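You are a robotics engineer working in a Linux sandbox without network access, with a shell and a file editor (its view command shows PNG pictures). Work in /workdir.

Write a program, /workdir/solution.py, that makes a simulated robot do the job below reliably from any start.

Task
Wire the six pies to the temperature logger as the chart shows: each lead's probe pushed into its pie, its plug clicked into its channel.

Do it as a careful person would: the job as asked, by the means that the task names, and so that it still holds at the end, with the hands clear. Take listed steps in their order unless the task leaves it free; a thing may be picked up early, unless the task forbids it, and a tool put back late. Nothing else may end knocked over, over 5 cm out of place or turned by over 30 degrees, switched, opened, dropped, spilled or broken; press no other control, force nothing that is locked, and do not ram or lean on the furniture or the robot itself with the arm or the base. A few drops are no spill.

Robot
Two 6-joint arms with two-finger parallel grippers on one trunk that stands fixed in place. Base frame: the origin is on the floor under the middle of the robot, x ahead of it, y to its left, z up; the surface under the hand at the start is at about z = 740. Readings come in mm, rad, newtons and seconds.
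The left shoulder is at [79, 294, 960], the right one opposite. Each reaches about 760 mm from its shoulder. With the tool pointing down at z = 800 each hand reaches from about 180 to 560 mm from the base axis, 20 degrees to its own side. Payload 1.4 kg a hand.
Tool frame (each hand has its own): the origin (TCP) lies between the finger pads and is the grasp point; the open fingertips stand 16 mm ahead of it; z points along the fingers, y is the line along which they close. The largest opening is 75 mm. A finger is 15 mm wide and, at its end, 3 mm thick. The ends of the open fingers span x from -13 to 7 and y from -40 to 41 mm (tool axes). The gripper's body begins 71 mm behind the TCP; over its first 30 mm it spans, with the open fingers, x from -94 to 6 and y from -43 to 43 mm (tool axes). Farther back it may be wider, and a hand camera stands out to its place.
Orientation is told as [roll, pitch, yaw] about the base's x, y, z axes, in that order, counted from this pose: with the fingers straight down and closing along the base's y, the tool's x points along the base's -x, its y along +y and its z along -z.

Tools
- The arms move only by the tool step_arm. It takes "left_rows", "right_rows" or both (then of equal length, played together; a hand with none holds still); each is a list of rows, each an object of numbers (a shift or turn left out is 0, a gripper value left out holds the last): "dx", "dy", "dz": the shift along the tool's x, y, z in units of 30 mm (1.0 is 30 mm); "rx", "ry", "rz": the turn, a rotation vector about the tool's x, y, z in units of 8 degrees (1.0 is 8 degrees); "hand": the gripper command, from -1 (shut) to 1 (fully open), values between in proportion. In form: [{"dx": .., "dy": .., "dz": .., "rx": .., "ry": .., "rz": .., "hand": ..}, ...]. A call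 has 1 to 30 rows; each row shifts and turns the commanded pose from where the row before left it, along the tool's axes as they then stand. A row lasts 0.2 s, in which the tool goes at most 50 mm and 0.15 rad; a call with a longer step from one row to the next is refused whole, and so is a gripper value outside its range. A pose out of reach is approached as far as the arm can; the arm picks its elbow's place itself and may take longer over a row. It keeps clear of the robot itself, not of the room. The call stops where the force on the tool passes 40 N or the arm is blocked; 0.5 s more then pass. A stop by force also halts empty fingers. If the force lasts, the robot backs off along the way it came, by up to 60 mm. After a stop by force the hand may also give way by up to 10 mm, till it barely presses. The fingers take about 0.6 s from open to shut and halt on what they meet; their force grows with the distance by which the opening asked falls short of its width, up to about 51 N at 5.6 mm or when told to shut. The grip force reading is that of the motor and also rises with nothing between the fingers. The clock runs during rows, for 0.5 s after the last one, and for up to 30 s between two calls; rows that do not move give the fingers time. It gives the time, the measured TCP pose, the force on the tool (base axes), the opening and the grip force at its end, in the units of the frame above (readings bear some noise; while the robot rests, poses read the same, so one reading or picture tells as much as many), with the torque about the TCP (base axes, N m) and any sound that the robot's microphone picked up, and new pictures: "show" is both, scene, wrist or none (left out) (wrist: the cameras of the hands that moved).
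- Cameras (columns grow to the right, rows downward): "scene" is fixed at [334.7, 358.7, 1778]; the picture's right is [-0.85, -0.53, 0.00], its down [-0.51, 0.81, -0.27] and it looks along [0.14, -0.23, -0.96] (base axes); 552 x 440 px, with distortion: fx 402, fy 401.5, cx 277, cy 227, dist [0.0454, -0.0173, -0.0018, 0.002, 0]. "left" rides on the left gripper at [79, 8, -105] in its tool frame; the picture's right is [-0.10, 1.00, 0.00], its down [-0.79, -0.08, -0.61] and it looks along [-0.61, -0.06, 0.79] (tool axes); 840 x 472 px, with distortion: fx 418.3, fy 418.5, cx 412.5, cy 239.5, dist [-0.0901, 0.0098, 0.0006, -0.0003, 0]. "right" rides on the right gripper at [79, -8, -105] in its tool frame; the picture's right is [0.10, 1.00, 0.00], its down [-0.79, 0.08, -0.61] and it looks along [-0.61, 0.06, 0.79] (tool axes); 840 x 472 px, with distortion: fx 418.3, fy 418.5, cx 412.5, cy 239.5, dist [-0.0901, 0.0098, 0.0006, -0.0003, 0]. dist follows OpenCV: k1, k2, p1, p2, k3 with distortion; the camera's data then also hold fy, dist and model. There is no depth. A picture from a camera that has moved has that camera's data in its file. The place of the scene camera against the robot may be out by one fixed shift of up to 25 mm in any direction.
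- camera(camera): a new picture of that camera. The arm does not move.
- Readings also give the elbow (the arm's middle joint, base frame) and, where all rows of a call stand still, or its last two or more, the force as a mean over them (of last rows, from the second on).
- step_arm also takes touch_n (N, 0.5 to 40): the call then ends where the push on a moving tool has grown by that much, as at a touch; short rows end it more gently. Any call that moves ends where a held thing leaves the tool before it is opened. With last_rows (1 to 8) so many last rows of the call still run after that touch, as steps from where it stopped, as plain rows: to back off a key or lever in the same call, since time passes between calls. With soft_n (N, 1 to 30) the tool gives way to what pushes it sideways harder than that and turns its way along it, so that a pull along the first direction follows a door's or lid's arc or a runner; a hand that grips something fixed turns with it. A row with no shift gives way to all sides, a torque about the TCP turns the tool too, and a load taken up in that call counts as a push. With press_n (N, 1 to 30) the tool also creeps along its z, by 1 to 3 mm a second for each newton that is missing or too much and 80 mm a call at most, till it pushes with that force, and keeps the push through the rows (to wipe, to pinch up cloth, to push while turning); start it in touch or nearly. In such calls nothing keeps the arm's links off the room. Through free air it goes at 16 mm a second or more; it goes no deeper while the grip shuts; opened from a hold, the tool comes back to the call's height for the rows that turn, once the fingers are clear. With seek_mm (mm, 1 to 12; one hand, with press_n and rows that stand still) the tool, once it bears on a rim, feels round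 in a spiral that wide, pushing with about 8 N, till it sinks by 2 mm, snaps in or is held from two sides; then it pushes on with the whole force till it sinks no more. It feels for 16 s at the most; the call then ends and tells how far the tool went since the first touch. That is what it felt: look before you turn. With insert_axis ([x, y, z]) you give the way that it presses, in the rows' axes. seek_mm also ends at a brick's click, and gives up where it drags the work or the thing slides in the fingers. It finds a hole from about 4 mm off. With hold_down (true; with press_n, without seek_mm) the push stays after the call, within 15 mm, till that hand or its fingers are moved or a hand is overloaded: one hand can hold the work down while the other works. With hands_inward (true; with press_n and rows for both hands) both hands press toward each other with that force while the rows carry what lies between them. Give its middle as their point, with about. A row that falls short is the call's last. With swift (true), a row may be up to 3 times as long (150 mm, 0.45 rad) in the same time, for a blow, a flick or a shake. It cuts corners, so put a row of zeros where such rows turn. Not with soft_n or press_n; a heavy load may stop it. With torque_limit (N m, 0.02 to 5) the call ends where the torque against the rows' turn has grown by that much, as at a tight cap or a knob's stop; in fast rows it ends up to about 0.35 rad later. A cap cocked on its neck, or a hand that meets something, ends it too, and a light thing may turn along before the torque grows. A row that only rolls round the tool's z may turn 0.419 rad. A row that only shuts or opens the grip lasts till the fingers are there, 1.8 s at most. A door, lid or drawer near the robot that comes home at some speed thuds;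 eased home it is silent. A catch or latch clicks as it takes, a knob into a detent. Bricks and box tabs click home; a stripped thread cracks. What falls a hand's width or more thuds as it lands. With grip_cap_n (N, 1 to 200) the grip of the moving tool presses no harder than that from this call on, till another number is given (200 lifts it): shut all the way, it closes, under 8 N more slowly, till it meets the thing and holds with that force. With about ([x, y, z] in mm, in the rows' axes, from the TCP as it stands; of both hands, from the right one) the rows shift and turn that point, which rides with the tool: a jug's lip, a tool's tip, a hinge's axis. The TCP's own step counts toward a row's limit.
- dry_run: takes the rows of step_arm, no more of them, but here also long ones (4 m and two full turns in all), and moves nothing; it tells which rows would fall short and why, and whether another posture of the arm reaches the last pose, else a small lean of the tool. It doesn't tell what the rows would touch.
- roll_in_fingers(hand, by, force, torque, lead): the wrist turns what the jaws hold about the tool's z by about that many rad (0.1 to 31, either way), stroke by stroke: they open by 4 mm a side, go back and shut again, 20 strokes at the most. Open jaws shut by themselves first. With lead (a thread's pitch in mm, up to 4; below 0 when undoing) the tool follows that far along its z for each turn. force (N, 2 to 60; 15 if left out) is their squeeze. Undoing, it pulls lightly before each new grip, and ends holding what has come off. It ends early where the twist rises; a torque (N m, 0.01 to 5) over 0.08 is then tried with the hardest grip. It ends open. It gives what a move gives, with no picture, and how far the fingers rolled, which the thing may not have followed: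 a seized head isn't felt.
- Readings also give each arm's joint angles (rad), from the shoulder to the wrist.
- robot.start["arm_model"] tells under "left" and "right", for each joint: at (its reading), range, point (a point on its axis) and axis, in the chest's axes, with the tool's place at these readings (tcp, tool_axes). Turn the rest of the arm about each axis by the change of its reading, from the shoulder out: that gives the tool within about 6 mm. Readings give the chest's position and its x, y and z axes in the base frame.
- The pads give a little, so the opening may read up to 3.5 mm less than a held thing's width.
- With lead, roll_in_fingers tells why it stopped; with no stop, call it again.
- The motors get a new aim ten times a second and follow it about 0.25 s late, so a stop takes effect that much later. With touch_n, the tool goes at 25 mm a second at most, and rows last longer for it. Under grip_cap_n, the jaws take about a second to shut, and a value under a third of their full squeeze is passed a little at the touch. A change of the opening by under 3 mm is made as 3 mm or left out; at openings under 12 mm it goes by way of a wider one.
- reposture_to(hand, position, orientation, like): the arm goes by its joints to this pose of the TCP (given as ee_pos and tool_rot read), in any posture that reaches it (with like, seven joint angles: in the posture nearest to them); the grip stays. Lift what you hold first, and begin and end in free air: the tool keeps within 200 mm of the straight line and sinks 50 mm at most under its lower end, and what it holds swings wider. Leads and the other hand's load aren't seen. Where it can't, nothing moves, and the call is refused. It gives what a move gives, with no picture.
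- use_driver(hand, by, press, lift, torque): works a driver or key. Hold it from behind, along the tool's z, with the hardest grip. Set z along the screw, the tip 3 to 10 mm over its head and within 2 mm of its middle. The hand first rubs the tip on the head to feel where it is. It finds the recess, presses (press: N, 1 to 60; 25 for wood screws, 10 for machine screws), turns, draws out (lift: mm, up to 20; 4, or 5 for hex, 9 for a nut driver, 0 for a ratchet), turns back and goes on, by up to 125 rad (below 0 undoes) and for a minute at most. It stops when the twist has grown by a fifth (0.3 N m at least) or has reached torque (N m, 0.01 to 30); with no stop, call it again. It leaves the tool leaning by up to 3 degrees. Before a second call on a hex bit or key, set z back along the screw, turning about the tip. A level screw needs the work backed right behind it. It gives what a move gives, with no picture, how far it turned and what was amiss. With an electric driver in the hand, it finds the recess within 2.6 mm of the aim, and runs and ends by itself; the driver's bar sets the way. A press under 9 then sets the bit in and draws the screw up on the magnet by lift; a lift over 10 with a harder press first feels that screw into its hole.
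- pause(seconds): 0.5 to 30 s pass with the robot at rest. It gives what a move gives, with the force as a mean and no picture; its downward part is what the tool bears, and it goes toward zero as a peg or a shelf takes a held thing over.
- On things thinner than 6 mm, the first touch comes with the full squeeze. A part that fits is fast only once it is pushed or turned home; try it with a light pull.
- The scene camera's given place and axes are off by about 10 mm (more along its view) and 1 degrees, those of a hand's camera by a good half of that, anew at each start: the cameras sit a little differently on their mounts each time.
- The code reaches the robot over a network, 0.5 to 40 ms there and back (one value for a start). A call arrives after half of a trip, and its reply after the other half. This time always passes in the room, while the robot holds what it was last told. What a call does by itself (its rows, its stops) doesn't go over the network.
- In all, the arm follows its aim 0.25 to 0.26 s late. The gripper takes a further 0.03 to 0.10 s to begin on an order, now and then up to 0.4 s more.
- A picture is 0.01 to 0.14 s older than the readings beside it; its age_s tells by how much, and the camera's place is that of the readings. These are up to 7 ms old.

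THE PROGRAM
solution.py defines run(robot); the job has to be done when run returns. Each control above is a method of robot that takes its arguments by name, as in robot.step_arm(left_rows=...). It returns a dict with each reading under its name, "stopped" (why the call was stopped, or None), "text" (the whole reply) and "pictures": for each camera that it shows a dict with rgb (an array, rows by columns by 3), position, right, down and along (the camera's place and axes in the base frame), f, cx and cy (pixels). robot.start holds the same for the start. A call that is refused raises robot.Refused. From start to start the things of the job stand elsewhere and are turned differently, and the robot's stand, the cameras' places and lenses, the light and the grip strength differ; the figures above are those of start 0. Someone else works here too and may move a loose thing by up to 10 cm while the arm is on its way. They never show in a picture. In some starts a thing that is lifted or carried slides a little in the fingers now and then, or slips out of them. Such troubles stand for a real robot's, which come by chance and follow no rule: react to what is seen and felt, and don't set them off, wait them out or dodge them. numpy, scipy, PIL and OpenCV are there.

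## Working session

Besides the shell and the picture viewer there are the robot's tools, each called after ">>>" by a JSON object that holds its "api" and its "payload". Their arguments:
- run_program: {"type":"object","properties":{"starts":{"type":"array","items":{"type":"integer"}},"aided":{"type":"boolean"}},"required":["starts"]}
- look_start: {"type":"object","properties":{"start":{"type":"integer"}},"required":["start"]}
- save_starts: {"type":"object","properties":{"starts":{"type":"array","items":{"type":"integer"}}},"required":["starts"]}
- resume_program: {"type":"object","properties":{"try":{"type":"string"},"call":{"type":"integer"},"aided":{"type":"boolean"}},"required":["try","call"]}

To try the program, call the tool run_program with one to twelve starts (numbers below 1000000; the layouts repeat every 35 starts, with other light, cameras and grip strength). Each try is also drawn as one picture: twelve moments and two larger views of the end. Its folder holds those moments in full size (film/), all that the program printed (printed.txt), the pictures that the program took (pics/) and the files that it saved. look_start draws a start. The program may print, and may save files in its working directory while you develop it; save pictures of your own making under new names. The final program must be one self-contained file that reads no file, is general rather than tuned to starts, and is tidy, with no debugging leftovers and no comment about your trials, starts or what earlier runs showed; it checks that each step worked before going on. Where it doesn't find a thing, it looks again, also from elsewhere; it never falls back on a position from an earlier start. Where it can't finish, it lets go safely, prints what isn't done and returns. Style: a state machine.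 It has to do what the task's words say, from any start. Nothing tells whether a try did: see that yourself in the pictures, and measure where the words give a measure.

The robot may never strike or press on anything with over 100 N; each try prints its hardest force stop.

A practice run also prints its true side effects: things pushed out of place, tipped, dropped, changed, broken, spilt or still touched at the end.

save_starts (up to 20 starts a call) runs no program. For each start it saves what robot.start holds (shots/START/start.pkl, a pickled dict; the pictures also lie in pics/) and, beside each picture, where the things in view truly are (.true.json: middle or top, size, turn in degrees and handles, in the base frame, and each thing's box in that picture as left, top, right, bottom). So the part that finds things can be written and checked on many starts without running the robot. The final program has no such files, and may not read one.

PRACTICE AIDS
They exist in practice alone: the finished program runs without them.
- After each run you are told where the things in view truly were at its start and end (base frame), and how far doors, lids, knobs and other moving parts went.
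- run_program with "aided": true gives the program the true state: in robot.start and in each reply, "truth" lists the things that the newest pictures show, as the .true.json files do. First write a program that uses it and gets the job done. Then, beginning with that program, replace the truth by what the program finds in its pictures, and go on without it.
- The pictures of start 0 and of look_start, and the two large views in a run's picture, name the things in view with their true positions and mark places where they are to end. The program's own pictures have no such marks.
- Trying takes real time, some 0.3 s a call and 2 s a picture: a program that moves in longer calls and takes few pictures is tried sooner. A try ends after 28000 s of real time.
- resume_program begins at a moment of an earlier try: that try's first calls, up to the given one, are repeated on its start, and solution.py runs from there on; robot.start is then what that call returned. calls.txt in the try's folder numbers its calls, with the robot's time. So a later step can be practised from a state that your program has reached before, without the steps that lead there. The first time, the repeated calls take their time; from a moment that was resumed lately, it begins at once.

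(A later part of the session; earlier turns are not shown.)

```bash
cd /workdir; cat dev/p8_job.py; cat solution.py; cat dev/harness.py
```

```text
# ---------------------------------------------------------------- the job

# The chart: each lead's colour, its pie and its channel.
CHART = {"blue": ("A", 5), "black": ("B", 2), "purple": ("C", 6), "red": ("D", 3), "green": ("E", 1), "white": ("F", 4)}
# The leads that are laid out on either side, from the tin outward. In this order none is drawn across another's ends.
LEADS = {"right": ("black", "white", "purple"), "left": ("green", "blue", "red")}
MIDDLE_SOCKETS = (8, 9)          # among the holes: channels 3 and 4


class Task:
    """One end to be put into its hole."""

    def __init__(self, arm, colour, kind):
        self.arm, self.colour, self.kind = arm, colour, kind
        pie, channel = CHART[colour]
        self.hole = "ABCDEF".index(pie) if kind == "probe" else 5 + channel
        self.partner = None                  # the lead's other end
        self.done = False
        self.failures = 0

    def __str__(self):
        return "the %s %s" % (self.colour, self.kind)


class Job:
    """The state machine. Each state is a method that returns the name of the next one."""

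    TRIES = 4
    AFTER_TROUBLE = {"survey": "survey", "plan": "choose", "take_hooked": "lay_down", "unhook": "lay_down",
                     "lay_down": "release", "regrip": "retreat", "release": "retreat", "recover": "retreat",
                     "retreat": "choose", "inspect": "finish", "finish": None}

    def __init__(self, robot):
        self.rig = Rig(robot)
        self.tasks = []
        self.state = "survey"
        self.surveys = 0
        self.task = self.arm = self.end = self.held = self.landing = self.hole = None
        self.hooked = None                   # a task whose lead is caught under the logger
        self.stances = []                    # those tried with the end that is held

    def run(self):
        while self.state:
            H.state(self)  # dev
            try:
                self.state = getattr(self, self.state)()
            except (Trouble, self.rig.robot.Refused) as trouble:
                print("%s: %s" % (self.state, trouble))
                H.log("TROUBLE", trouble)  # dev
                self.state = self.AFTER_TROUBLE.get(self.state, "recover")

    def survey(self):
        rig, self.surveys = self.rig, self.surveys + 1
        if self.surveys > 2:
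            return "finish"
        survey(rig)
        across = np.r_[PIE_GRID[:, 1], SOCKET_ROW[:, 1]]
        for colour in LEADS["right"] + LEADS["left"]:
            arm = rig.left if colour in LEADS["left"] else rig.right
            probe, plug = Task(arm, colour, "probe"), Task(arm, colour, "plug")
            probe.partner, plug.partner = plug, probe
            # The end whose hole is nearer to the lead's side goes first: it drags the other end least.
            self.tasks += sorted((probe, plug), key=lambda task: -arm.side * across[task.hole])
        return "plan"

    def find(self, task):
        """Look for a task's end on the table, first where its lead is laid out."""
        arm, last = task.arm, task.partner.hole in self.rig.standing
        out = min(230 + 75 * LEADS[arm.name].index(task.colour), 280 if last else 400)
        hint = np.array([380, self.rig.tin[1] + arm.side * out, AXIS_Z])
        return seek(self.rig, arm, task.colour, (task.kind,) if last else (task.kind, task.partner.kind), hint)

    def plan(self):
        """See whether the logger stands on the left lead that lies next to it."""
        task = next(task for task in self.tasks if task.arm is self.rig.left)
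        self.arm = task.arm
        self.hooked = task if self.find(task).hooked else None
        return "choose"

    def choose(self):
        waiting = [task for task in self.tasks if task.hole not in self.rig.standing and task.failures < self.TRIES]
        if not waiting:
            return "inspect"
        self.task = min(waiting, key=lambda task: task.failures // 2)
        if self.arm not in (None, self.task.arm):
            go_home(self.rig, self.arm)
        self.arm, self.held, self.stances, self.rig.snapped = self.task.arm, None, [], False
        return "seek"

    def seek(self):
        self.end = self.find(self.task)
        return "approach"

    def approach(self):
        self.end, *self.landing = approach(self.rig, self.arm, self.task.colour, self.end)
        return "pick"

    def pick(self):
        self.held = pick(self.arm, self.task.colour, self.end, *self.landing)
        return "lift"

    def lift(self):
        self.held = lift(self.arm, self.task.colour, self.held)
        if self.held.grip[0] < -5 - 2 * self.task.failures:
            raise Trouble("%s sits too near the edge of the pads" % self.task)
        return "swing"

    def swing(self):
        rig, arm, task = self.rig, self.arm, self.task
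        swings = plan_swing(rig, arm, self.held, task.hole)
        tether = rig.holes[task.partner.hole] + 42 * UP if task.partner.hole in rig.standing else None
        meet(rig, arm, self.held, tether)
        self.held = pivot(rig, arm, task.colour, self.held, *swings)
        part(rig, arm)
        self.held = in_hand(arm.look(), task.colour, self.held, (6, 3, 1, 0, 1), (4, 2.5, 2, .7, 2), trust=.5)
        return "hover"

    def hover(self):
        self.hole, stance = hover(self.rig, self.arm, self.held, self.task.hole, self.stances)
        self.stances.append(stance)
        return "enter"

    def enter(self):
        task, self.rig.snapped = self.task, False
        self.held, entered = enter(self.rig, self.arm, task.colour, self.held, task.hole, self.hole, self.stances[-1])
        if not entered and len(self.stances) == 3:
            raise Trouble("%s does not find its hole" % task)
        return "push" if entered else "hover"

    def push(self):
        for _ in range(3):
            if push_home(self.rig, self.arm, self.held):
                return "take_hooked" if self.hooked and self.task.hole in MIDDLE_SOCKETS else "release"
            if not holding(self.arm):
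                raise Trouble("%s has left the fingers" % self.task)
            loosen(self.arm)                 # this lets the end line up with its hole
            self.arm.stay(opening=0, grip_cap_n=FULL_GRIP)
        raise Trouble("%s does not snap in" % self.task)

    def take_hooked(self):
        """While one hand keeps hold of a plug in the logger, the other takes an end of the lead that is caught."""
        rig, task = self.rig, self.hooked
        if task.arm is self.arm:
            return "release"
        self.end, *landing = approach(rig, task.arm, task.colour, self.find(task))
        pick(task.arm, task.colour, self.end, *landing)
        return "unhook"

    def unhook(self):
        flat = self.arm.read_pose
        H.draw(self.arm.look(), [], "flat", sc=1)  # dev
        try:
            tip_logger(self.rig, self.arm, self.held, flat, range(3, 27))
            H.draw(self.arm.look(), [], "tipped", sc=1)  # dev
            if not tow(self.hooked.arm, unit(self.end.axis * [1, 1, 0])):
                raise Trouble("the %s lead does not come out from under the logger" % self.hooked.colour)
        finally:
            H.draw(self.hooked.arm.look(), [], "towed", sc=1)  # dev
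            tip_logger(self.rig, self.arm, self.held, flat, (10, 8, 6, 4, 2, 0, 0))
        return "lay_down"

    def lay_down(self):
        arm, self.hooked = self.hooked.arm, None
        arm.relax()
        if holding(arm):
            lower_to_table(arm, *arm.pose, (12, 18, 24, 30))
            arm.relax()
            arm.stay(2, opening=RELEASE_OPENING)
        rise(arm, OVER_ENDS)
        go_home(self.rig, arm)
        return "release"

    def regrip(self):
        task = self.task
        withdraw(self.arm)
        self.held = take_again(self.rig, self.arm, task.colour, self.held, task.hole)
        return "push"

    def release(self):
        self.task.done, self.held = self.rig.snapped, None
        self.rig.standing.add(self.task.hole)
        withdraw(self.arm)
        rise(self.arm, OVER_LEADS)
        H.draw(self.arm.look(), [], "left", sc=1)  # dev
        return "choose"

    def recover(self):
        """Lay down what the hand holds, or leave it where it is if it is fast in its hole."""
        rig, arm, task = self.rig, self.arm, self.task
        task.failures += 1
        H.draw(arm.look(), [], "trouble", sc=1)  # dev
        arm.relax()
        if abs(rig.other(arm).pose[0][1] - home_pose(rig.other(arm))[0][1]) > 40:
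            part(rig, arm)
        if self.held is None or not holding(arm):
            return "regrip" if self.stances and task.failures < self.TRIES else "retreat"
        arm.stay(opening=0, grip_cap_n=FULL_GRIP)
        entered = norm(self.held.carried(*arm.pose).along(PIN_LENGTH[task.kind] / 2) - rig.holes[task.hole]) < 18
        if entered and (rig.snapped or not draw_out(arm)):
            arm.relax()
            return "release"
        rise(arm, OVER_ENDS)
        set_down(rig, arm, self.held, self.end.grip)
        return "retreat"

    def retreat(self):
        """Take both hands home, open, and see whether tin and logger are still in their places."""
        rig, arm = self.rig, self.arm
        arm.relax()
        arm.stay(2, opening=max(arm.width, RELEASE_OPENING))
        rise(arm, OVER_LEADS)
        go_home(rig)
        look_over(rig)
        return "choose"

    def inspect(self):
        """See that no end has come out again."""
        go_home(self.rig)
        empty = look_over(self.rig)
        self.rig.standing -= empty
        for task in self.tasks:
            if task.hole in empty:
                task.done, task.failures = False, task.failures + 1
        return "choose" if empty else "finish"

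    def finish(self):
        left = [str(task) for task in self.tasks if not task.done] if self.tasks else ["all of the wiring"]
        print("not done: " + ", ".join(left) if left else "all six pies are wired")
        go_home(self.rig)


def run(robot):
    robot = H.wrap(robot)  # dev
    Job(robot).run()
import sys; sys.path.insert(0,'/workdir/dev')
from core import *
import harness as H
H.STOP=lambda job: job.state=='choose' and (sum(t.failures for t in job.tasks)>=4 or H.ROBOT.t>1250)
# development only: logging proxy + checkpoints
import pickle, time, glob, os, json
import numpy as np
np.set_printoptions(precision=1,suppress=True,linewidth=200)
class Proxy:
    def __init__(s,robot):
        s.__dict__['r']=robot; s.start=robot.start; s.Refused=robot.Refused; s.n=0; s.t=robot.start['t']; s.last=robot.start; s.truth={}; s.npic=0
        s.note(robot.start)
    def note(s,o):
        for t in o.get('truth',[]): s.truth[t['name']]=t
    def __getstate__(s): return dict(n=s.n,t=s.t,truth=s.truth,npic=s.npic)
    def __setstate__(s,d): s.__dict__.update(d)
    def __getattr__(s,name):
        if name.startswith('_') or name=='r': raise AttributeError(name)
        def f(**k):
            o=getattr(s.r,name)(**k); s.n+=1; s.note(o)
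            if 't' in o: s.t=o['t']; s.last=o
            with open('trace.txt','a') as fh:
                extra=[l for l in o['text'].split('\n') if not l.startswith(('left','right','chest','t:'))]
                kk={a:(len(b) if a.endswith('rows') else b) for a,b in k.items()}
                hs=[h for h in('left','right') if h+'_rows' in k and h+'_ee_pos' in o]
                print(s.n,s.t,name,kk,*[f"{o[h+'_ee_pos']} F{o[h+'_force']} w{o[h+'_width']} g{o[h+'_gripper_force']}" for h in hs],*extra if name!='camera' else [],file=fh)
            return o
        return f
ROBOT=None
def log(*a):
    with open('log.txt','a') as fh: print(f'[{ROBOT.n} {ROBOT.t:.0f}]',*a,file=fh)
def wrap(robot):
    global ROBOT; ROBOT=Proxy(robot); return ROBOT
def save(obj,tag):
    os.makedirs('ck',exist_ok=True)
    for a in getattr(obj,'rig',obj).arms:
        for v in a.sightings: v.rgb=np.zeros((1,1,3),np.uint8)
    pickle.dump(obj,open(f'ck/{ROBOT.n}_{tag}.pkl','wb')); log('checkpoint',tag)
def load(path,robot):
    global ROBOT
    obj=pickle.load(open(glob.glob('/workdir/runs/'+path)[0],'rb'))
    p=obj.robot if hasattr(obj,'robot') else obj.rig.robot
    p.__dict__['r']=robot; p.start=robot.start; p.Refused=robot.Refused; p.last=robot.start; ROBOT=p
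    return obj
def draw(view,ends,name=None,crop=None,sc=2,pts=()):
    import cv2, core
    im=(255*(view.rgb[...,::-1]/255.)**.7).astype(np.uint8)
    im=cv2.resize(im,None,fx=sc,fy=sc,interpolation=cv2.INTER_CUBIC)
    P=lambda p:tuple(np.round((view.project(p)+.5)*sc*8-4).astype(int).tolist())
    for e,col in zip(ends,[(0,255,255),(255,0,255),(255,255,0),(0,0,255)]*3):
        L=core.BODY_LENGTH[e.kind]
        for s,t in [(0,5.5),(0,-5.5),(-L,5.5),(-L,-5.5),(-L/2,5.5),(-L/2,-5.5),(0,0),(core.PIN_LENGTH[e.kind],0)]:
            cv2.circle(im,P(e.strip(view,np.array(float(s)),np.array(float(t)))),12,col,-1,cv2.LINE_AA,3)
    for p in pts: cv2.circle(im,P(p),12,(0,255,0),-1,cv2.LINE_AA,3)
    if crop:
        c=(view.project(ends[0].front if len(ends) else pts[0])*sc).astype(int); h=crop*sc
        im=cv2.copyMakeBorder(im,h,h,h,h,0); c=np.clip(c,0,np.array(view.rgb.shape[1::-1])*sc); im=im[c[1]:c[1]+2*h,c[0]:c[0]+2*h]
    if name: os.makedirs('dbg',exist_ok=True); cv2.imwrite(f'dbg/{ROBOT.n:04d}_{name}.png',im)
    return im

def seen(view):
    import copy
    v=copy.copy(view); del v.rgb; v.arm=view.arm.name; v.mount=view.arm.camera_mount; v.n=ROBOT.n; v.tag=TAG
    v.truth=ROBOT.last.get('truth'); v.tin,v.logger=view.arm.rig.tin,view.arm.rig.logger
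    with open('views.pkl','ab') as fh: pickle.dump(v,fh)
TAG=''
def truth_end(colour,kind):
    t=ROBOT.truth.get(f'{colour} {kind}')
    return t and (t['centre'],t.get('yaw',0)+90,t.get('tilt'))

def record(name,item):
    with open(name+'.pkl','ab') as fh: pickle.dump((ROBOT.n,item),fh)
def records(path):
    with open(path,'rb') as fh:
        while True:
            try: yield pickle.load(fh)
            except EOFError: return
STOP=None
def state(job):
    global TAG
    t=job.task; TAG=f"{t.colour}_{t.kind}_{job.state}" if t and job.state!='choose' else job.state
    tr=t and ROBOT.truth.get(f'{t.colour} {t.kind}')
    log('STATE',TAG,f'cpu{time.process_time():.0f}',*((tr['centre'],tr.get('tilt')) if tr and job.state in('choose','approach','recover') else ()))
    if job.state!='survey':
        os.makedirs('ck',exist_ok=True); pickle.dump(job,open(f'ck/{ROBOT.n}_{TAG}.pkl','wb'))
    if STOP and STOP(job): job.state='finish'
```

```bash
cd /workdir; cat dev/p5_pick.py
```

```text
# ---------------------------------------------------------------- finding and picking up an end

GRIP = np.array([0, 0, 16 - BODY_RADIUS])        # where the axis of a held end passes between the pads
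LIGHT_GRIP, FULL_GRIP = 3, 200
RELEASE_OPENING = 22
SEEMS_FARTHER = 2.0                              # by how much blur makes a held end look too far from the camera


def holding(arm):
    return 8.5 < arm.width < 13.5


def hand_points(width):
    """Points all over a gripper and its camera, in the tool frame."""
    parts = hand_parts(width) + [box_corners((58, -25, -130), (100, 25, -90))]
    share = np.linspace(0, .5, 4)[:, None, None, None]
    points = np.vstack([(share * part[:, None] + (1 - share) * part[None]).reshape(-1, 3) for part in parts])
    return points[np.unique(np.round(points / 4), axis=0, return_index=True)[1]]


def hand_clearance(rig, p, R, opening):
    return rig.clearance(p[..., None, :] + hand_points(opening) @ inverse(R)).min(-1)


def runs_underneath(rig, sight, end):
    """Whether the lead is seen to run straight from this end to the logger, on a course that goes well under it."""
    pose, low, high = rig.boxes()[2]
    back = BODY_LENGTH[end.kind] + np.arange(0, 190, 10)
    strand = (end.along(-back) - np.r_[pose[:2], 0]) @ about_z(pose[2])
    distance = box_distance(strand[:, :2], low[:2], high[:2])
    edge = back[np.argmax(distance < 12)]
    lead = sight.band(end, sight.own, -edge, 30 - edge, np.arange(-5, 6))
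    H.log("underneath", round(-distance.min()), len(lead) and lead.max(1).mean())  # dev
    return end.sure and distance.min() < -8 and len(lead) > 0 and lead.max(1).mean() > .7


def ends_in_view(rig, arm, colour, kinds, middle, half, thorough):
    """The ends in a patch; if thorough, also those that hang in a lead or lie hard by the tin or the logger."""
    furniture = [placed(box_corners(low, high), pose, 0) for pose, low, high in rig.boxes()]
    if thorough:
        tops = [corners[1::2] for corners in furniture[:3]]
        furniture[:3] = [.85 * top + .15 * top.mean(0) for top in tops]
    standing = [box_corners(hole - 12, hole + [12, 12, 55]) for hole in rig.holes[list(rig.standing)]]
    view = arm.look()
    sight = Sight(view, colour, furniture + standing + own_hand(view))
    ends = lying_ends(sight, kinds, middle, half, thorough)
    hooked = len(ends) > 1 and any(runs_underneath(rig, sight, end) for end in ends[:2])
    for end in ends:
        end.hooked = hooked
    H.log("ends", colour, *[f"| {e.kind} {e.middle} {heading(-e.axis):.0f} q{e.quality:.2f} s{e.score:.2f} l{e.lead:.2f} f{e.filled:.2f} {e.sure}" for e in ends])  # dev
    H.draw(view, ends, "ends", sc=1)  # dev
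    return ends


def seek(rig, arm, colour, kinds, hint):
    """Look the table over, beginning at hint, for an end of the first of the kinds that still lie on it."""
    places = [np.array([x, rig.tin[1] + arm.side * y, AXIS_Z]) for x, y in
              ((370, 220), (380, 340), (490, 270), (270, 280), (470, 420), (300, 420), (250, 180), (540, 180))]
    places.sort(key=lambda place: norm(place - hint) + 1e3 * (norm(place - hint) < 60))
    doubtful = []
    for count, place in enumerate([hint] + places[:2] + [hint] + places):
        arm.move(viewpoint(arm, place, 330, 0, 0, ahead=3), opening=FULL_OPENING)
        ends = ends_in_view(rig, arm, colour, kinds, place, (200, 250), count > 2)
        for end in sorted(ends, key=lambda end: end.kind != kinds[0])[:2]:
            if end.kind == kinds[0] or not end.sure:
                ahead = np.interp(end.middle[0], (250, 300), (18, 9))     # so that the robot's frame hides no pin
                arm.move(viewpoint(arm, end.middle, 280, np.clip(heading(-end.axis), -60, 60), 0, ahead))
                for close in ends_in_view(rig, arm, colour, kinds, end.middle, (75, 75), count > 2):
                    if close.kind == kinds[0] and close.score > .7:
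                        alike = [other for other in doubtful if norm(other.tip - close.tip) < 12]
                        if close.sure or len(alike) > 1:
                            return close
                        doubtful.append(close)
    if not doubtful:
        raise Trouble("the %s %s is not found" % (colour, kinds[0]))
    return max(doubtful, key=lambda end: end.score + end.lead)


def grasp_pose(end, tilt, roll, height=0.0, aside=0.0):
    R = rot(np.multiply.outer(np.radians(roll), end.axis)) @ leaning(heading(-end.axis), tilt)
    return end.grip + R @ ([0, aside, -height] - GRIP), R


def plan_grasp(rig, arm, end):
    """Tilt and roll with which the hand reaches a lying end clear of tin and logger; None if there are none."""
    leans = np.array(list(itertools.product((0, 8, 16, 24, -10), range(-28, 29, 7))), float)
    tilt, roll = leans.T
    room = np.minimum(*(arm.room(*grasp_pose(end, tilt, roll, height)) for height in (-8, 50)))
    gap = hand_clearance(rig, *grasp_pose(end, tilt, roll), 22)
    cost = np.abs(roll) + .4 * np.abs(tilt) + 5 * np.maximum(0, 5 - gap) + 200 * np.maximum(0, .1 - room) + 1e3 * (room < .01)
    for k in np.argsort(cost)[:12]:
        H.log("grasp plan", leans[k], f"gap {gap[k]:.0f} room {room[k]:.2f} cost {cost[k]:.0f}")  # dev
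        if cost[k] < 115 and arm.reaches(*(grasp_pose(end, *leans[k], height) for height in (50, -12))):
            return leans[k]
    return None


def refit(view, colour, end, spans, table=None):
    """A lying end as a new picture shows it, and that picture's Sight; table is its height, once it has been felt."""
    sight = Sight(view, colour, own_hand(view))
    lying = end.kind, view.on_plane(view.project(end.middle), (table or TABLE_Z) + BODY_RADIUS), heading(end.axis)
    place = level_end(*lying)
    found = sight.refine(place, sight.search(place, spans)[0], np.full(3, 9.0))
    was_pitched = end.axis[2] < 0
    if found.quality < .82 and (was_pitched or table is None):
        place = pitched_end(*lying, view.pos, max(18, angle_between(end.axis, UP) - 90))
        pitched = sight.refine(place, sight.search(place, spans + (2,))[0], np.full(4, 9.0))
        H.log(f"level q{found.quality:.2f} pitched {-pitched.axis[2] * 57:.0f} q{pitched.quality:.2f}")  # dev
        if pitched.axis[2] < -.12 and pitched.quality > found.quality + (.03 if was_pitched else .08):
            found = pitched
    H.log("refit", found.middle - end.middle, f"{heading(-found.axis):.1f} q{found.quality:.2f} seen{found.seen:.2f}")  # dev
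    H.draw(view, [found], "refit", 100)  # dev
    if found.quality < .25:
        raise Trouble("the %s %s has moved" % (colour, end.kind))
    return found, sight


def bare_beside(sight, end):
    """How far the table is bare on either side of the place where a lying end is gripped."""
    across, reaches = np.arange(7.5, 19), []
    for sign in (-1, 1):
        points = end.grip + np.arange(-5, 8)[:, None, None] * end.axis + sign * across[:, None] * np.cross(end.axis, UP)
        points[..., 2] = TABLE_Z + 3
        clutter = sight.view.sample(points, (1 - sight.bare) * sight.shown)[0].mean(0)
        reaches.append(across[np.argmax(np.r_[clutter[:-1] > .3, True])])
    return np.array(reaches)


def in_hand(view, colour, held, spans, spread, trust=0.0, known=None, least=.2):
    """The held end, in the tool frame, as its hand's camera shows it with at least some quality.

    Its size tells its distance only roughly, so that gets the given trust. For the rest the end
    keeps its expected distance or, if a known direction is given, its expected place along that."""
    view = in_tool_frame(view)
    sight, place = Sight(view, colour, own_hand(view)), near_held(held)
    found = sight.refine(place, sight.search(place, spans)[0], np.array(spread))
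    H.draw(view, [found], "hand", 100)  # dev
    if not holding(view) or found.quality < least:
        raise Trouble("the %s %s is not in the fingers" % (colour, held.kind))
    found.gain = found.quality - sight.quality(place(np.zeros((1, 5))))[0][0]
    ray = unit(found.tip - view.pos)
    known = ray if known is None else known
    farther = (found.grip - held.grip) @ known / (ray @ known)
    found.front = found.front - ray * ((1 - trust) * farther + trust * SEEMS_FARTHER)
    H.log("in hand", found.grip, f"swing {swing_of(found):.1f} skew {found.axis[1] * 57:.1f} farther {farther:.1f} q{found.quality:.2f} gain{found.gain:.2f} seen{found.seen:.2f} w{view.width} needle {sight.needle(found, 17, 30):.2f}")  # dev
    return found


def in_hand_again(view, colour, held):
    """The held end as it was known, unless a new picture shows clearly that it has slipped."""
    found = in_hand(view, colour, held, (4, 2, 1, 0, 1), (4, 2.5, 2, .7, 2), least=-1)
    H.log("slipped" if found.gain > .08 + max(held.quality - found.quality, 0) else "as before", found.tip - held.tip)  # dev
    return found if found.gain > .08 + max(held.quality - found.quality, 0) else held


def lower_to_table(arm, p, R, depths):
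    """Go down along the fingers past a pose until they bear on the table; its height by the arm's reckoning."""
    for depth in depths:
        if arm.nudge(p + depth * R[:, 2], R, free=depth < 0)["stopped"] or arm.force[2] > 22:
            raise Trouble("something is in the %s hand's way" % arm.name)
        if depth > 0 and arm.pose[0][2] - p[2] + depth > 2 and arm.force[2] > 1.5:
            break
    p, R = arm.pose
    return p[2] + np.min(np.vstack(hand_parts(arm.width)[:2]) @ R[2])


def approach(rig, arm, colour, end):
    """Bring the hand over a lying end; the end, the hand's lean, and how far the table is bare beside it."""
    lean = plan_grasp(rig, arm, end)
    if lean is None:
        raise Trouble("the %s %s lies where the hand cannot take it" % (colour, end.kind))
    p, R = grasp_pose(end, *lean, 50)
    above = np.r_[p[:2], max(p[2], arm.pose[0][2] - 25)]
    arm.move(*(nearest_in_reach(arm, point, R, (p, R)) for point in (above, p + 14 * end.axis)), opening=34)
    end, sight = refit(arm.look(), colour, end, (8, 8, 2))
    return end, lean, bare_beside(sight, end)


def pick(arm, colour, end, lean, bare):
    """Take a lying end by the rear of its body, just off the table; the end in the tool frame."""
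    gaps = np.clip(bare - 5, 4.5, 11)
    gaps = np.maximum(gaps, np.minimum(bare - 5, 20 - gaps[::-1]))
    aside, slack = (gaps[1] - gaps[0]) / 2, np.clip(gaps.min() - 7, 1.5, 3)
    over = lambda height: grasp_pose(end, *lean, height, aside)
    lifted = lambda: end.grip[2] - end.middle[2] + end.raised
    H.log("landing", bare, gaps)  # dev
    arm.move(over(14), step=15, opening=max(gaps.sum(), 14))
    if arm.pose[0][2] > over(14)[0][2] + 12:
        raise Trouble("something is in the %s hand's way" % arm.name)
    end = refit(arm.look(), colour, end, (3, 3, 1))[0]
    arm.nudge(*over(9))
    depths = (-3, 3, 7, 11)
    for again in (True, True, False):
        table = lower_to_table(arm, *over(-lifted()), depths)
        end = refit(arm.look(), colour, end, (4, 4, 1), table)[0]
        p, R = arm.pose
        miss = (end.grip - p) @ R - GRIP + [0, aside, 0]
        H.log("at table", miss, f"table {table:.1f} lifted {lifted():.1f}")  # dev
        if not again or lifted() > 3 or abs(miss[0]) < 1.5 and abs(miss[1]) < slack + 1:
            break
        arm.nudge(*over(2 + max(miss[2], 0)), free=False)
        depths = (3, 7)
    if lifted() > 3:
        arm.settle(*over(0), tolerance=1.2, rounds=2)
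    p, R = arm.pose
    arm.stay(opening=0, grip_cap_n=FULL_GRIP)
    H.log("gripped", arm.width)  # dev
    if not holding(arm):
        raise Trouble("the fingers did not close on the %s %s alone" % (colour, end.kind))
    axis = unit(end.axis @ R * [1, 0, 1])
    if arm.move(over(20), step=20, contact=True)["stopped"]:
        arm.move(over(20), step=20)
    return End(end.kind, (end.grip - p) @ R * [1, 0, 1] + GRIP_TO_FRONT[end.kind] * axis, axis)


def lift(arm, colour, held):
    """Raise the held end; the end in the tool frame, as the hand's camera then shows it."""
    p, R = arm.pose
    arm.move(nearest_in_reach(arm, np.r_[p[:2], TABLE_Z + 106], R, home_pose(arm)), step=20)
    return in_hand(arm.look(), colour, held, (6, 0, 1, 0, 1), (9, 2, 2, .5, 2), known=unit(np.cross(held.axis, [0, 1, 0])))


def set_down(rig, arm, held, near):
    """Lay the held end on open table near a place, letting it swing level about its tip in a light grip."""
    spots = near * [1, 1, 0] + np.array([[x, arm.side * y, TABLE_Z] for x in range(-60, 121, 30) for y in range(-60, 121, 30)])
    cost = norm(spots - near) + 4 * np.maximum(75 - rig.clearance(spots), 0) + 4 * np.maximum(rig.tin[0] - 30 - spots[:, 0], 0)
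    spot = spots[cost.argmin()]
    tilts = np.clip(swing_of(held) - 90, -15, 0) + np.arange(0, 41, 10)
    Rs = leaning(heading(spot - arm.base) / 2, tilts)
    k = np.argmax(np.minimum(arm.room(spot + 90 * UP, Rs), arm.room(spot, Rs)) > .04)
    R, level = Rs[k], swung(held, 90 + tilts[k])
    tip = spot + R @ (level.tip - level.grip)
    p = tip - R @ held.tip
    above = nearest_in_reach(arm, np.r_[p[:2], 900], R, home_pose(arm))
    arm.move(above, (np.r_[p[:2], max(p[2], TABLE_Z + 16) + 20], R))
    arm.stay(opening=0, grip_cap_n=LIGHT_GRIP)
    for share in np.linspace(0, 1, 6):
        end = swung(held, swing_of(held) + share * (swing_of(level) - swing_of(held)))
        p = tip - R @ end.tip
        arm.nudge(np.r_[p[:2], max(p[2], TABLE_Z + 16)], R, free=False)
        if arm.force[2] > 9:
            break
    arm.relax()
    arm.stay(2, opening=RELEASE_OPENING)
    arm.move((arm.pose[0] + 30 * UP, R), above, step=25)
```

```bash
cd /workdir; cat dev/p6_pivot.py; cat dev/t42.py; cat dev/pic.py; cat dev/sub.py
```

```text
# ---------------------------------------------------------------- swinging an end in the fingers
#
# An end is picked up crosswise to the fingers, but it goes in upright. The other hand's
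# fingertip swings it in a light grip; its swing is the angle from the fingers to its pin.

PUSHING_EDGE = np.array([6.0, 0, 5])     # the point of the shut fingers that bears on the pin
LEVER = 8.0                              # how far ahead of the body it bears
FACING = 50                              # the swing at which the pin lies flat on those fingers


def swing_of(held):
    return np.degrees(np.arctan2(held.axis[..., 0], held.axis[..., 2]))


def swung(held, swing):
    axis = about_y(swing) @ UP
    return End(held.kind, held.grip + GRIP_TO_FRONT[held.kind] * axis, axis)


def pusher_pose(holder, meeting, held, swing, lead=0.0, back=0.0):
    """Pose of the other hand whose fingers hold the pin at a swing; lead is added along its push."""
    push, along = about_y(FACING) @ [-1, 0, 0], np.array([0.0, holder.side, 0])
    R = np.c_[push, np.cross(along, push), along]
    contact = swung(held, swing).front + about_y(swing) @ [PIN_RADIUS[held.kind] - lead, 0, LEVER]
    return meeting[0] + meeting[1] @ (contact - R @ (PUSHING_EDGE + [0, 0, back])), meeting[1] @ R


def plan_meeting(rig, holder, held, tether):
    """A pose of the holding hand, beside the tin, at which both arms have room and the lead stays slack."""
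    pusher, s = rig.other(holder), holder.side
    options = np.array(list(itertools.product((-10, -50, 30), (190, 160, 130, 90), (35, 45, 25), (20, 10, 30))), float)
    dx, dy, yaw, tilt = options.T
    p = np.c_[rig.tin[0] + dx, rig.tin[1] + s * dy, np.full(len(dx), 935)]
    R = rot(np.radians(-20 * s) * about_z(-s * yaw)[..., 0]) @ leaning(-s * yaw, tilt)
    room = holder.room(p, R)
    for swing, lead, back in ((120, 0, 80), (120, 0, 0), (25, 20, 0)):
        room = np.minimum(room, pusher.room(*pusher_pose(holder, (p, R), held, swing, lead, back)))
    cost = np.abs(options - options[0]) @ [3e-4, 4e-4, 6e-4, 6e-4] - np.minimum(room, .2)
    if tether is not None:
        cost += .003 * np.maximum(norm(p - tether) - 290, 0)
    best = cost.argmin()
    H.log("meeting", options[best], f"room {room[best]:.2f}")  # dev
    return p[best], R[best]


class SideSight(Sight):
    """A Sight of a held end against the room. Its pin counts more, as a black body hardly shows on the dark floor."""

    def __init__(self, view, colour):
        super().__init__(view, colour, back=13)
        if colour == "black":
            self.layers[..., 3] = 1

    def quality(self, end):
        outline, seen = super().quality(end)
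        pin, axis = PIN_LENGTH[end.kind], end.axis[:, None]
        points = end.front[:, None] + np.r_[np.linspace(2, pin - 3, 8), -4.5, -3, pin + 2, pin + 4][:, None] * axis
        aside = 3 * unit(np.cross(points - self.view.pos, axis))
        left, middle, right = (self.view.sample(points + k * aside, self.logs)[0] for k in (-1, 0, 1))
        ridge = np.clip(np.sum((middle - left) * (middle - right), -1), 0, np.minimum(norm(middle - left), norm(middle - right)) ** 2)
        return .75 * outline + ridge / (ridge + .1) @ np.repeat([1, -1], [8, 4]) / 32, seen


def from_the_side(view, colour, held, shift, swings, about):
    """The held end in a view whose pose is given in the holder's tool frame.

    It is sought within shift of its place, and swung by between two angles about a point so far ahead of its grip."""
    sight, swinging = SideSight(view, colour), near_held(swung(held, swing_of(held) + np.mean(swings)))

    def place(x):
        end = swinging(x)
        return End(end.kind, end.front - about * (end.axis - held.axis), end.axis)

    for reach in (shift, 2 * shift):
        x, quality = sight.search(place, (reach, reach, 0, int(np.ptp(swings)) // 4 + 1, 0))
        if quality > .45:
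            break
    return sight.refine(place, x, np.array([20, 20, .5, 50, .3]))


def watch(holder, colour, held, shift, swings, about=0.0):
    """The held end as the other hand's camera sees it."""
    view = holder.rig.other(holder).look()
    p, R = holder.pose
    view.pos, view.R = (view.pos - p) @ R, R.T @ view.R
    found = from_the_side(view, colour, held, shift, swings, about)
    H.log("watch", found.grip, f"swing {swing_of(found):.1f} q{found.quality:.2f} seen{found.seen:.2f} w{holder.width}")  # dev
    H.draw(view, [found], "watch", 90, 1)  # dev
    if found.quality < .3 or not holding(holder):
        raise Trouble("the held %s %s is not seen from the side" % (colour, held.kind))
    return found


def loosen(arm):
    for _ in range(3):
        arm.stay(opening=0, grip_cap_n=LIGHT_GRIP)
        if arm.squeeze < 13:
            return
        arm.stay(2, opening=0, grip_cap_n=FULL_GRIP)
    raise Trouble("the grip does not loosen")


def meet(rig, holder, held, tether):
    """Bring the held end and the other hand's shut fingers near each other."""
    pusher = rig.other(holder)
    meeting = plan_meeting(rig, holder, held, tether)
    p, R = holder.pose
    raised = nearest_in_reach(holder, np.r_[p[:2], max(p[2], 890)], R, meeting)
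    waiting = pusher_pose(holder, meeting, held, 120, back=130)
    rig.drive({holder: holder.path([raised, meeting], step=24),
               pusher: pusher.path([nearest_in_reach(pusher, *waiting, pusher_pose(holder, meeting, held, 120))])}, 0)


def pivot(rig, holder, colour, held, least, wanted, most):
    """Swing the held end toward wanted, till it is under most; the end in the tool frame."""
    pusher, meeting = rig.other(holder), holder.pose
    swing = swing_of(held)
    pose = lambda end, swing, lead=0, back=0: pusher_pose(holder, meeting, end, swing, lead, back)
    pusher.move(pose(held, swing + 30, back=50), pose(held, swing + 30), step=25)
    seen = first = watch(holder, colour, held, 9, (-28, 14), about=GRIP_TO_FRONT[held.kind])
    swing, lead = swing_of(seen), 8.0
    for _ in range(3):
        pusher.nudge(*pose(first, swing + 8))
        loosen(holder)
        for _ in range(8):
            aim = max(wanted, swing - 35, least + .35 * (swing - least))
            pusher.nudge(*pose(first, aim, lead), free=False)
            seen = watch(holder, colour, seen, 5, (aim - swing - 25, 10))
            swing = swing_of(seen)
            lever = ((pusher.pose[0] + pusher.pose[1] @ PUSHING_EDGE - holder.pose[0]) @ holder.pose[1] - seen.front) @ seen.axis  # dev
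            H.log(f"aim {aim:.0f} lead {lead:.1f} lever {lever:.1f} slid", seen.grip - first.grip, pusher.force, holder.squeeze)  # dev
            if swing < min(wanted + 5, most):
                break
            lead = min(lead + np.clip(.6 * np.radians(swing - aim) * GRIP_TO_FRONT[held.kind], -7, 6), 26)
        holder.stay(opening=0, grip_cap_n=FULL_GRIP)
        pusher.nudge(*pose(first, swing + 25), free=False)
        seen = watch(holder, colour, seen, 5, (-12, 16))
        swing = swing_of(seen)
        if swing < most + 1.5:
            break
    slid = (seen.grip - first.grip) * [1, 0, .5]
    return swung(End(held.kind, held.front + slid, held.axis), swing)


def part(rig, holder):
    """Take the other hand away from the held end and home."""
    pusher = rig.other(holder)
    p, R = pusher.pose
    pusher.move(nearest_in_reach(pusher, p - 70 * R[:, 2] + 15 * UP, R, home_pose(pusher)), home_pose(pusher))
import re,glob,sys,numpy as np
kind=sys.argv[2]
for d in sorted(glob.glob(f'runs/{sys.argv[1]}_start*')):
    cur=None
    for l in open(d+'/log.txt'):
        m=re.search(r'STATE (\w+)_%s_push'%kind,l)
        if m: cur=[d[-2:],m[1][:3]]; continue
        if cur is None: continue
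        m=re.search(r'press (\S+) depth (\S+)',l)
        if m and float(m[1])>=4: cur.append(f"{float(m[1]):.0f}:{float(m[2]):.0f}"+('*' if l.strip().endswith('True') else '')+('!' if 'stopped' in l else ''))
        if 'STATE choose' in l or 'recover' in l: print(*cur[:15],re.findall(r'(\d+)\.0\] (\d+)',l)); cur=None
# python3 dev/pic.py cols scale run:n run:n ...   (nearest view at or after call n)
import sys; sys.path.insert(0,'dev')
from ev import *
cols,sc=int(sys.argv[1]),float(sys.argv[2]); ims=[]; V={}
for a in sys.argv[3:]:
    run,ns=a.split(':'); run=run.replace('_','_start')
    V.setdefault(run,views(run))
    for n in ns.split(','):
        v=next(v for v in V[run] if v.n>=int(n)); im=cv2.resize(H.draw(load(v),[],None,None,1),None,fx=sc,fy=sc,interpolation=cv2.INTER_AREA)
        cv2.putText(im,f'{run[9:]} {v.n} {v.tag}',(3,13),0,.45,(0,255,255),1); ims.append(im)
while len(ims)%cols: ims.append(ims[0]*0)
cv2.imwrite('tmp/m.png',np.vstack([np.hstack(ims[i:i+cols]) for i in range(0,len(ims),cols)]))
def sub(name,*pairs):
    import glob
    f=glob.glob(f'/workdir/dev/{name}_*.py')[0]; s=open(f).read()
    for a,b in zip(pairs[::2],pairs[1::2]):
        assert s.count(a)==1,(name,s.count(a),a)
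        s=s.replace(a,b)
    open(f,'w').write(s)
def fn(name,func,new):
    """replace a whole top-level function or method"""
    import glob,re
    f=glob.glob(f'/workdir/dev/{name}_*.py')[0]; s=open(f).read()
    m=re.search(r'^( *)def '+func+r'\(',s,re.M); ind=m.group(1)
    e=re.search(r'\n\n+(?= {0,%d}[^ \n])'%len(ind),s[m.start():])
    end=m.start()+e.start() if e else len(s.rstrip('\n'))
    open(f,'w').write(s[:m.start()]+new.strip('\n')+s[end:])
```

```bash
cd /workdir; cat dev/p4_survey.py
```

```text
# ---------------------------------------------------------------- survey

def home_pose(arm):
    return np.array([270.0, arm.side * 350, 950]), leaning(0, 0)


def go_home(rig, *arms):
    rig.drive({arm: arm.path([home_pose(arm)]) for arm in arms or rig.arms})
    for arm in arms or rig.arms:
        if not arm.in_step:
            arm.get_in_step()


def nearest_in_reach(arm, p, R, toward):
    """The first pose with some room to the joints' limits on the way from (p, R) to another pose."""
    share = np.linspace(0, 1, 11)[:, None]
    ps, Rs = p + share * (toward[0] - p), R @ rot(share * rotvec(R.T @ toward[1]))
    good = arm.room(ps, Rs) > .04
    k = np.argmax(good) if good.any() else -1
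    return ps[k], Rs[k]


def viewpoint(arm, target, distance, yaw, tilt, ahead=0.0):
    """A pose near the one whose camera sees target from this far, some degrees above its fingertips."""
    R = leaning(yaw, tilt)
    camera = arm.mount[0]
    sight = about_y(ahead) @ unit(FINGERTIP * [1, 0, 1] - camera)
    p = target - R @ (camera + distance * sight)
    radial = heading(target - arm.base)
    easy = arm.base * [1, 1, 0] + about_z(radial) @ [340, 0, min(p[2], 930)]
    return nearest_in_reach(arm, p, R, (easy, leaning(radial, max(tilt, 15))))


def measure_hands(rig):
    """Find where each camera sits by its fingertips, seen against the table at several openings."""
    for shift, opening in ((0, 75), (25, 45), (50, 75), (-25, 45), (75, 60), (-50, 75), (100, 45)):
        arms = [arm for arm in rig.arms if len(arm.fingertips) < 7]
        if not arms:
            return
        poses = {arm: (home_pose(arm)[0] + [abs(shift) + 30, arm.side * shift, -30], leaning(0, 0)) for arm in arms}
        rig.drive({arm: arm.path([pose]) for arm, pose in poses.items()}, opening)
        for arm in arms:
            arm.measure_fingertips(arm.look())
    if min(len(arm.fingertips) for arm in rig.arms) < 3:
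        raise Trouble("the fingertips are not seen")


def holes_from_here(arm, kind, middle, half, adjust=lambda view: None):
    """Places of the holes seen with the fingers open and shut, which hide different parts of the picture."""
    z = PIE_Z if kind == "pie" else SOCKET_Z
    found = []
    for opening in (0, FULL_OPENING) if arm.width < 30 else (FULL_OPENING, 0):
        if abs(arm.width - opening) > 5:
            arm.stay(opening=opening)
        view = arm.look()
        adjust(view)
        pixels = find_holes(view, kind, middle, half)
        for point in view.on_plane(pixels, z) if len(pixels) else []:
            if all(norm(point - other) > 4 for other in found):
                found.append(point)
        yield np.reshape(found, (-1, 3))


def pattern_pose(model, found, middle, reach, tolerance):
    """(x, y, yaw) of a pattern of six holes if all of them are among those found."""
    pairs = match_pattern(model + np.r_[middle[:2], 0], found, reach, .45, tolerance)
    if len(pairs) < 6:
        return None
    points = found[[pairs[k] for k in range(6)]]
    centre = points.mean(0)
    factor = np.vdot(model @ [1, 1j, 0], (points - centre) @ [1, 1j, 0]) / np.sum(model ** 2)
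    return np.r_[centre[:2], np.degrees(np.angle(factor))] if abs(abs(factor) - 1) < .17 else None


def find_tin(rig):
    for x, y in ((340, 30), (270, 30), (410, 30), (340, 120), (340, -60), (420, 120), (260, -60)):
        arm = rig.left if y > 0 else rig.right
        if abs(rig.other(arm).pose[0][1]) < 280:
            go_home(rig, rig.other(arm))
        arm.move(viewpoint(arm, np.array([x, y, PIE_Z]), 320, 0, 0, ahead=3))
        for found in holes_from_here(arm, "pie", (350, 30), (220, 300)):
            rig.tin = pattern_pose(PIE_GRID, found, (350, 30), 300, 10)
            if rig.tin is not None:
                return arm
    raise Trouble("the tin is not found")


def find_logger(rig, arm):
    rig.logger = rig.tin + [150, 0, 0]
    guess = np.r_[rig.logger[:2], PIE_Z]

    def adjust(view):
        pixels = find_holes(view, "pie", rig.tin, (130, 160))
        if len(pixels) >= 4:
            pairs = match_pattern(rig.holes[:6], view.on_plane(pixels, PIE_Z), 38, .15, 7)
            if len(pairs) >= 4:
                rig.fit_view(view, rig.holes[list(pairs)], pixels[list(pairs.values())])

    for dy, yaw, distance, ahead in ((0, -10, 290, -5), (30, -25, 270, 0), (-30, 0, 260, 4), (0, -35, 240, 6)):
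        arm.move(viewpoint(arm, guess + [0, dy, 0], distance, arm.side * yaw, 0, ahead))
        for found in holes_from_here(arm, "socket", guess, (100, 200), adjust):
            pose = pattern_pose(SOCKET_ROW, found, guess, 130, 3.5)
            if pose is not None:
                rig.logger = pose
                return
    raise Trouble("the logger is not found")


def drop_odd_view(rig, arm):
    """Leave out a view that is at odds with the others, as when a joint's play happened to lie on the other side."""
    views = arm.sightings

    def strain_without(odd):
        arm.sightings = [view for view in views if view is not odd]
        rig.calibrate()
        return arm.errors.strain + 20 * (odd is not None)

    strain_without(min(views + [None], key=strain_without))
    H.log("odd view", len(views), len(arm.sightings), arm.errors.strain)  # dev


def calibrate_arm(rig, arm):
    """Look at tin and logger from postures like those of the work."""
    tin, logger = np.r_[rig.tin[:2], PIE_Z], np.r_[rig.logger[:2], SOCKET_Z]
    between = (2 * tin + logger) / 3
    radial = heading(between - arm.base)
    s = arm.side
    looks = [(between, 300, -s * 10, 0, 3), (between, 270, radial, 10, 5), (tin, 270, -s * 5, -12, 6),
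             (tin, 260, radial - s * 40, 5, 8), (between + [0, s * 130, 0], 290, s * 10, 0, 0),
             (between, 270, -s * 85, 15, 8), (between, 280, radial - s * 25, 45, 16), (tin, 230, radial, 35, 10),
             (logger, 220, radial + s * 10, 35, 5), (between, 290, s * 15, 30, 12)]
    for look in looks:
        arm.move(viewpoint(arm, *look), opening=0)
        view = arm.look()
        if len(rig.identify_holes(view, *((60, .18) if len(arm.sightings) < 2 else (25, .1)))) >= 4:
            arm.sightings.append(view)
            rig.calibrate()
            if len(arm.sightings) > 3 and arm.errors.strain > 35:
                drop_odd_view(rig, arm)
    H.log("calibrated", arm.name, len(arm.sightings), arm.errors.strain)  # dev
    if len(arm.sightings) < 5:
        raise Trouble("the %s camera does not see enough of the holes" % arm.name)


class Top:
    """The top of the tin or of the logger, with the look by which it is found again if it is moved."""

    STEP = 1.5
    # The kind of hole, the index of the first, their pattern, the height and the outline.
    SHAPES = {"tin": ("pie", 0, PIE_GRID, PIE_Z, (-96, 81, -128, 128)),
              "logger": ("socket", 6, SOCKET_ROW, SOCKET_Z, (-34, 62, -127, 127))}

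    def __init__(self, rig, name, views):
        self.rig, self.name = rig, name
        self.kind, self.first, self.pattern, self.z, self.outline = self.SHAPES[name]
        detail, weight = np.moveaxis([self.patch(view, self.detail(view), self.pose, 0) for view in views], 1, 0)
        self.look = np.float32(detail.sum(0) / (weight.sum(0) + .5))

    @property
    def pose(self):
        return getattr(self.rig, self.name)

    def detail(self, view):
        """The picture's brightness or, for the tin, warmth; and where the hand leaves it in view."""
        red, green, blue = cv2.split(np.log(view.rgb + np.float32(15)))
        return np.dstack([green if self.name == "logger" else red - blue, 1 - silhouette(view, own_hand(view))])

    def patch(self, view, detail, pose, margin):
        """The contrasts on the top as it would be at a pose, and their weights."""
        x0, x1, y0, y1 = self.outline + margin * np.array([-1, 1, -1, 1])
        values, seen = view.sample(placed(plane_grid(x0, x1, y0, y1, 0, self.STEP), pose, self.z), detail)
        level, weight = values[..., 0], values[..., 1] * seen
        blur = lambda sigma: cv2.GaussianBlur(level * weight, (0, 0), sigma) / (cv2.GaussianBlur(weight, (0, 0), sigma) + 1e-3)
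        return np.tanh(3 * (blur(1) - blur(7 if self.name == "logger" else 22))) * weight, weight

    def match(self, view, reach=114):
        """The pose at which the view shows the top best, and by how much that beats its present pose."""
        detail, turns, scores = self.detail(view), np.arange(-24, 25, 3), []
        overlap = lambda a, b: cv2.matchTemplate(a, b, cv2.TM_CCORR)
        for degrees in turns:
            new, weight = self.patch(view, detail, self.pose + [0, 0, degrees], reach)
            energy = overlap(new ** 2, np.ones_like(self.look)) * (overlap(weight, self.look ** 2) + .3 * np.sum(self.look ** 2))
            scores.append(overlap(new, self.look) / np.sqrt(np.maximum(energy, 1)))
        scores, middle = np.array(scores), int(reach / self.STEP)
        k, i, j = np.unravel_index(scores.argmax(), scores.shape)
        pose = self.pose + [0, 0, turns[k]]
        pose[:2] = placed(np.array([i - middle, j - middle, 0]) * self.STEP, pose, 0)[:2]
        here = scores[len(turns) // 2, middle - 1:middle + 2, middle - 1:middle + 2].max()
        H.log("match", self.name, pose - self.pose, f"{scores.max():.2f} here {here:.2f}")  # dev
        return pose, scores.max(), scores.max() - here

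    def holes_seen(self, view, pose, taken=False, within=10.5):
        """{index in the pattern: place} of the free holes, or the taken ones, that show near their places at a pose."""
        pixels = find_holes(view, self.kind, pose, (100, 130))
        if not len(pixels):
            return {}
        sought = [k for k in range(6) if (self.first + k in self.rig.standing) == taken]
        offsets = view.on_plane(pixels, self.z) - placed(self.pattern, pose, self.z)[sought, None]
        nearest = {k: row[norm(row).argmin()] for k, row in zip(sought, offsets) if norm(row).min() < within}
        return {k: placed(self.pattern[k], pose, self.z) + offset for k, offset in nearest.items()}

    def hole_near(self, view, index, place):
        """Where, level with a place at which it is expected, a view shows a hole or its neighbours put it; else None."""
        pixels = find_holes(view, self.kind, place, (25, 25))
        gaps = norm(np.cross(view.rays(pixels), place - view.pos)) if len(pixels) else np.array([np.inf])
        if gaps.min() < 5.5:
            return view.on_plane(pixels[gaps.argmin()], place[2])
        seen = self.sight(view, index)
        return None if seen is None else view.on_plane(view.project(seen), place[2])

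    def fitted(self, pose, seen):
        """The pose, corrected by holes that were seen."""
        indices, places = list(seen), np.reshape(list(seen.values()), (-1, 3))
        misfit = lambda x: np.r_[(placed(self.pattern[indices], pose + x, self.z) - places).ravel() / .5, x / [6, 6, 1.5]]
        return pose + least_squares(misfit, np.zeros(3), loss="soft_l1").x

    def track(self, view):
        """Take note if the view shows that the top has been moved; whether it shows the top at all."""
        pose, seen = self.pose, self.holes_seen(view, self.pose)
        if not {0, 5} <= set(seen):          # else it might have moved by just the holes' spacing
            found, score, gain = self.match(view)
            if score > .42 and gain > .22:
                pose, seen = found, self.holes_seen(view, found)
            elif not seen and score - gain < .3:
                return False
        pose = self.fitted(pose, seen)
        if norm(placed(self.pattern, pose, 0) - placed(self.pattern, self.pose, 0)).max() > 8:
            H.log("MOVED", self.name, pose - self.pose, list(seen))  # dev
            setattr(self.rig, self.name, pose)
        return True

    def sight(self, view, index):
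        """Where a hole is by this view's reckoning, even if only its neighbours show; None if they do not."""
        seen, k = self.holes_seen(view, self.pose), index - self.first
        holes = placed(self.pattern, self.pose, self.z)
        H.log("holes", index, {self.first + j: (place - holes[j])[:2].round(1).tolist() for j, place in seen.items()})  # dev
        while k in seen or len(seen) > 1:
            fitted, points, pixels = copy.copy(view), holes[list(seen)], view.project(list(seen.values()))
            if self.rig.fit_view(fitted, points, pixels, (2.5, .7)) < 1.5:
                return view.pos + view.R @ ((holes[k] - fitted.pos) @ fitted.R)
            del seen[max(seen, key=lambda j: norm(seen[j] - holes[j]))]
        return None


def look_over(rig):
    """Look at tin and logger from above, to find them again if they have been moved; the taken holes that are empty."""
    arm, empty = rig.left if rig.tin[1] > 0 else rig.right, set()
    for top in rig.tops:
        arm.move(viewpoint(arm, np.r_[top.pose[:2], top.z], 320, -10 * arm.side, 0, ahead=8), opening=0)
        view = arm.look()
        top.track(view)
        empty |= {top.first + k for k in top.holes_seen(view, top.pose, taken=True, within=4)}
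        H.draw(view, [], "over", sc=1)  # dev
    go_home(rig, arm)
    H.log("empty", empty)  # dev
    return empty


def survey(rig):
    """Find tin and logger, and calibrate both arms on them."""
    for arm in rig.arms:
        arm.sightings = []
    go_home(rig)
    measure_hands(rig)
    first = find_tin(rig)
    find_logger(rig, first)
    for arm in (first, rig.other(first)):
        calibrate_arm(rig, arm)
        go_home(rig, arm)
    if not rig.row_is_known():
        raise Trouble("the sockets are never seen all together")
    views = rig.left.sightings + rig.right.sightings
    rig.tops = Top(rig, "tin", views), Top(rig, "logger", views)
    for arm in rig.arms: arm.sightings = []  # dev
```

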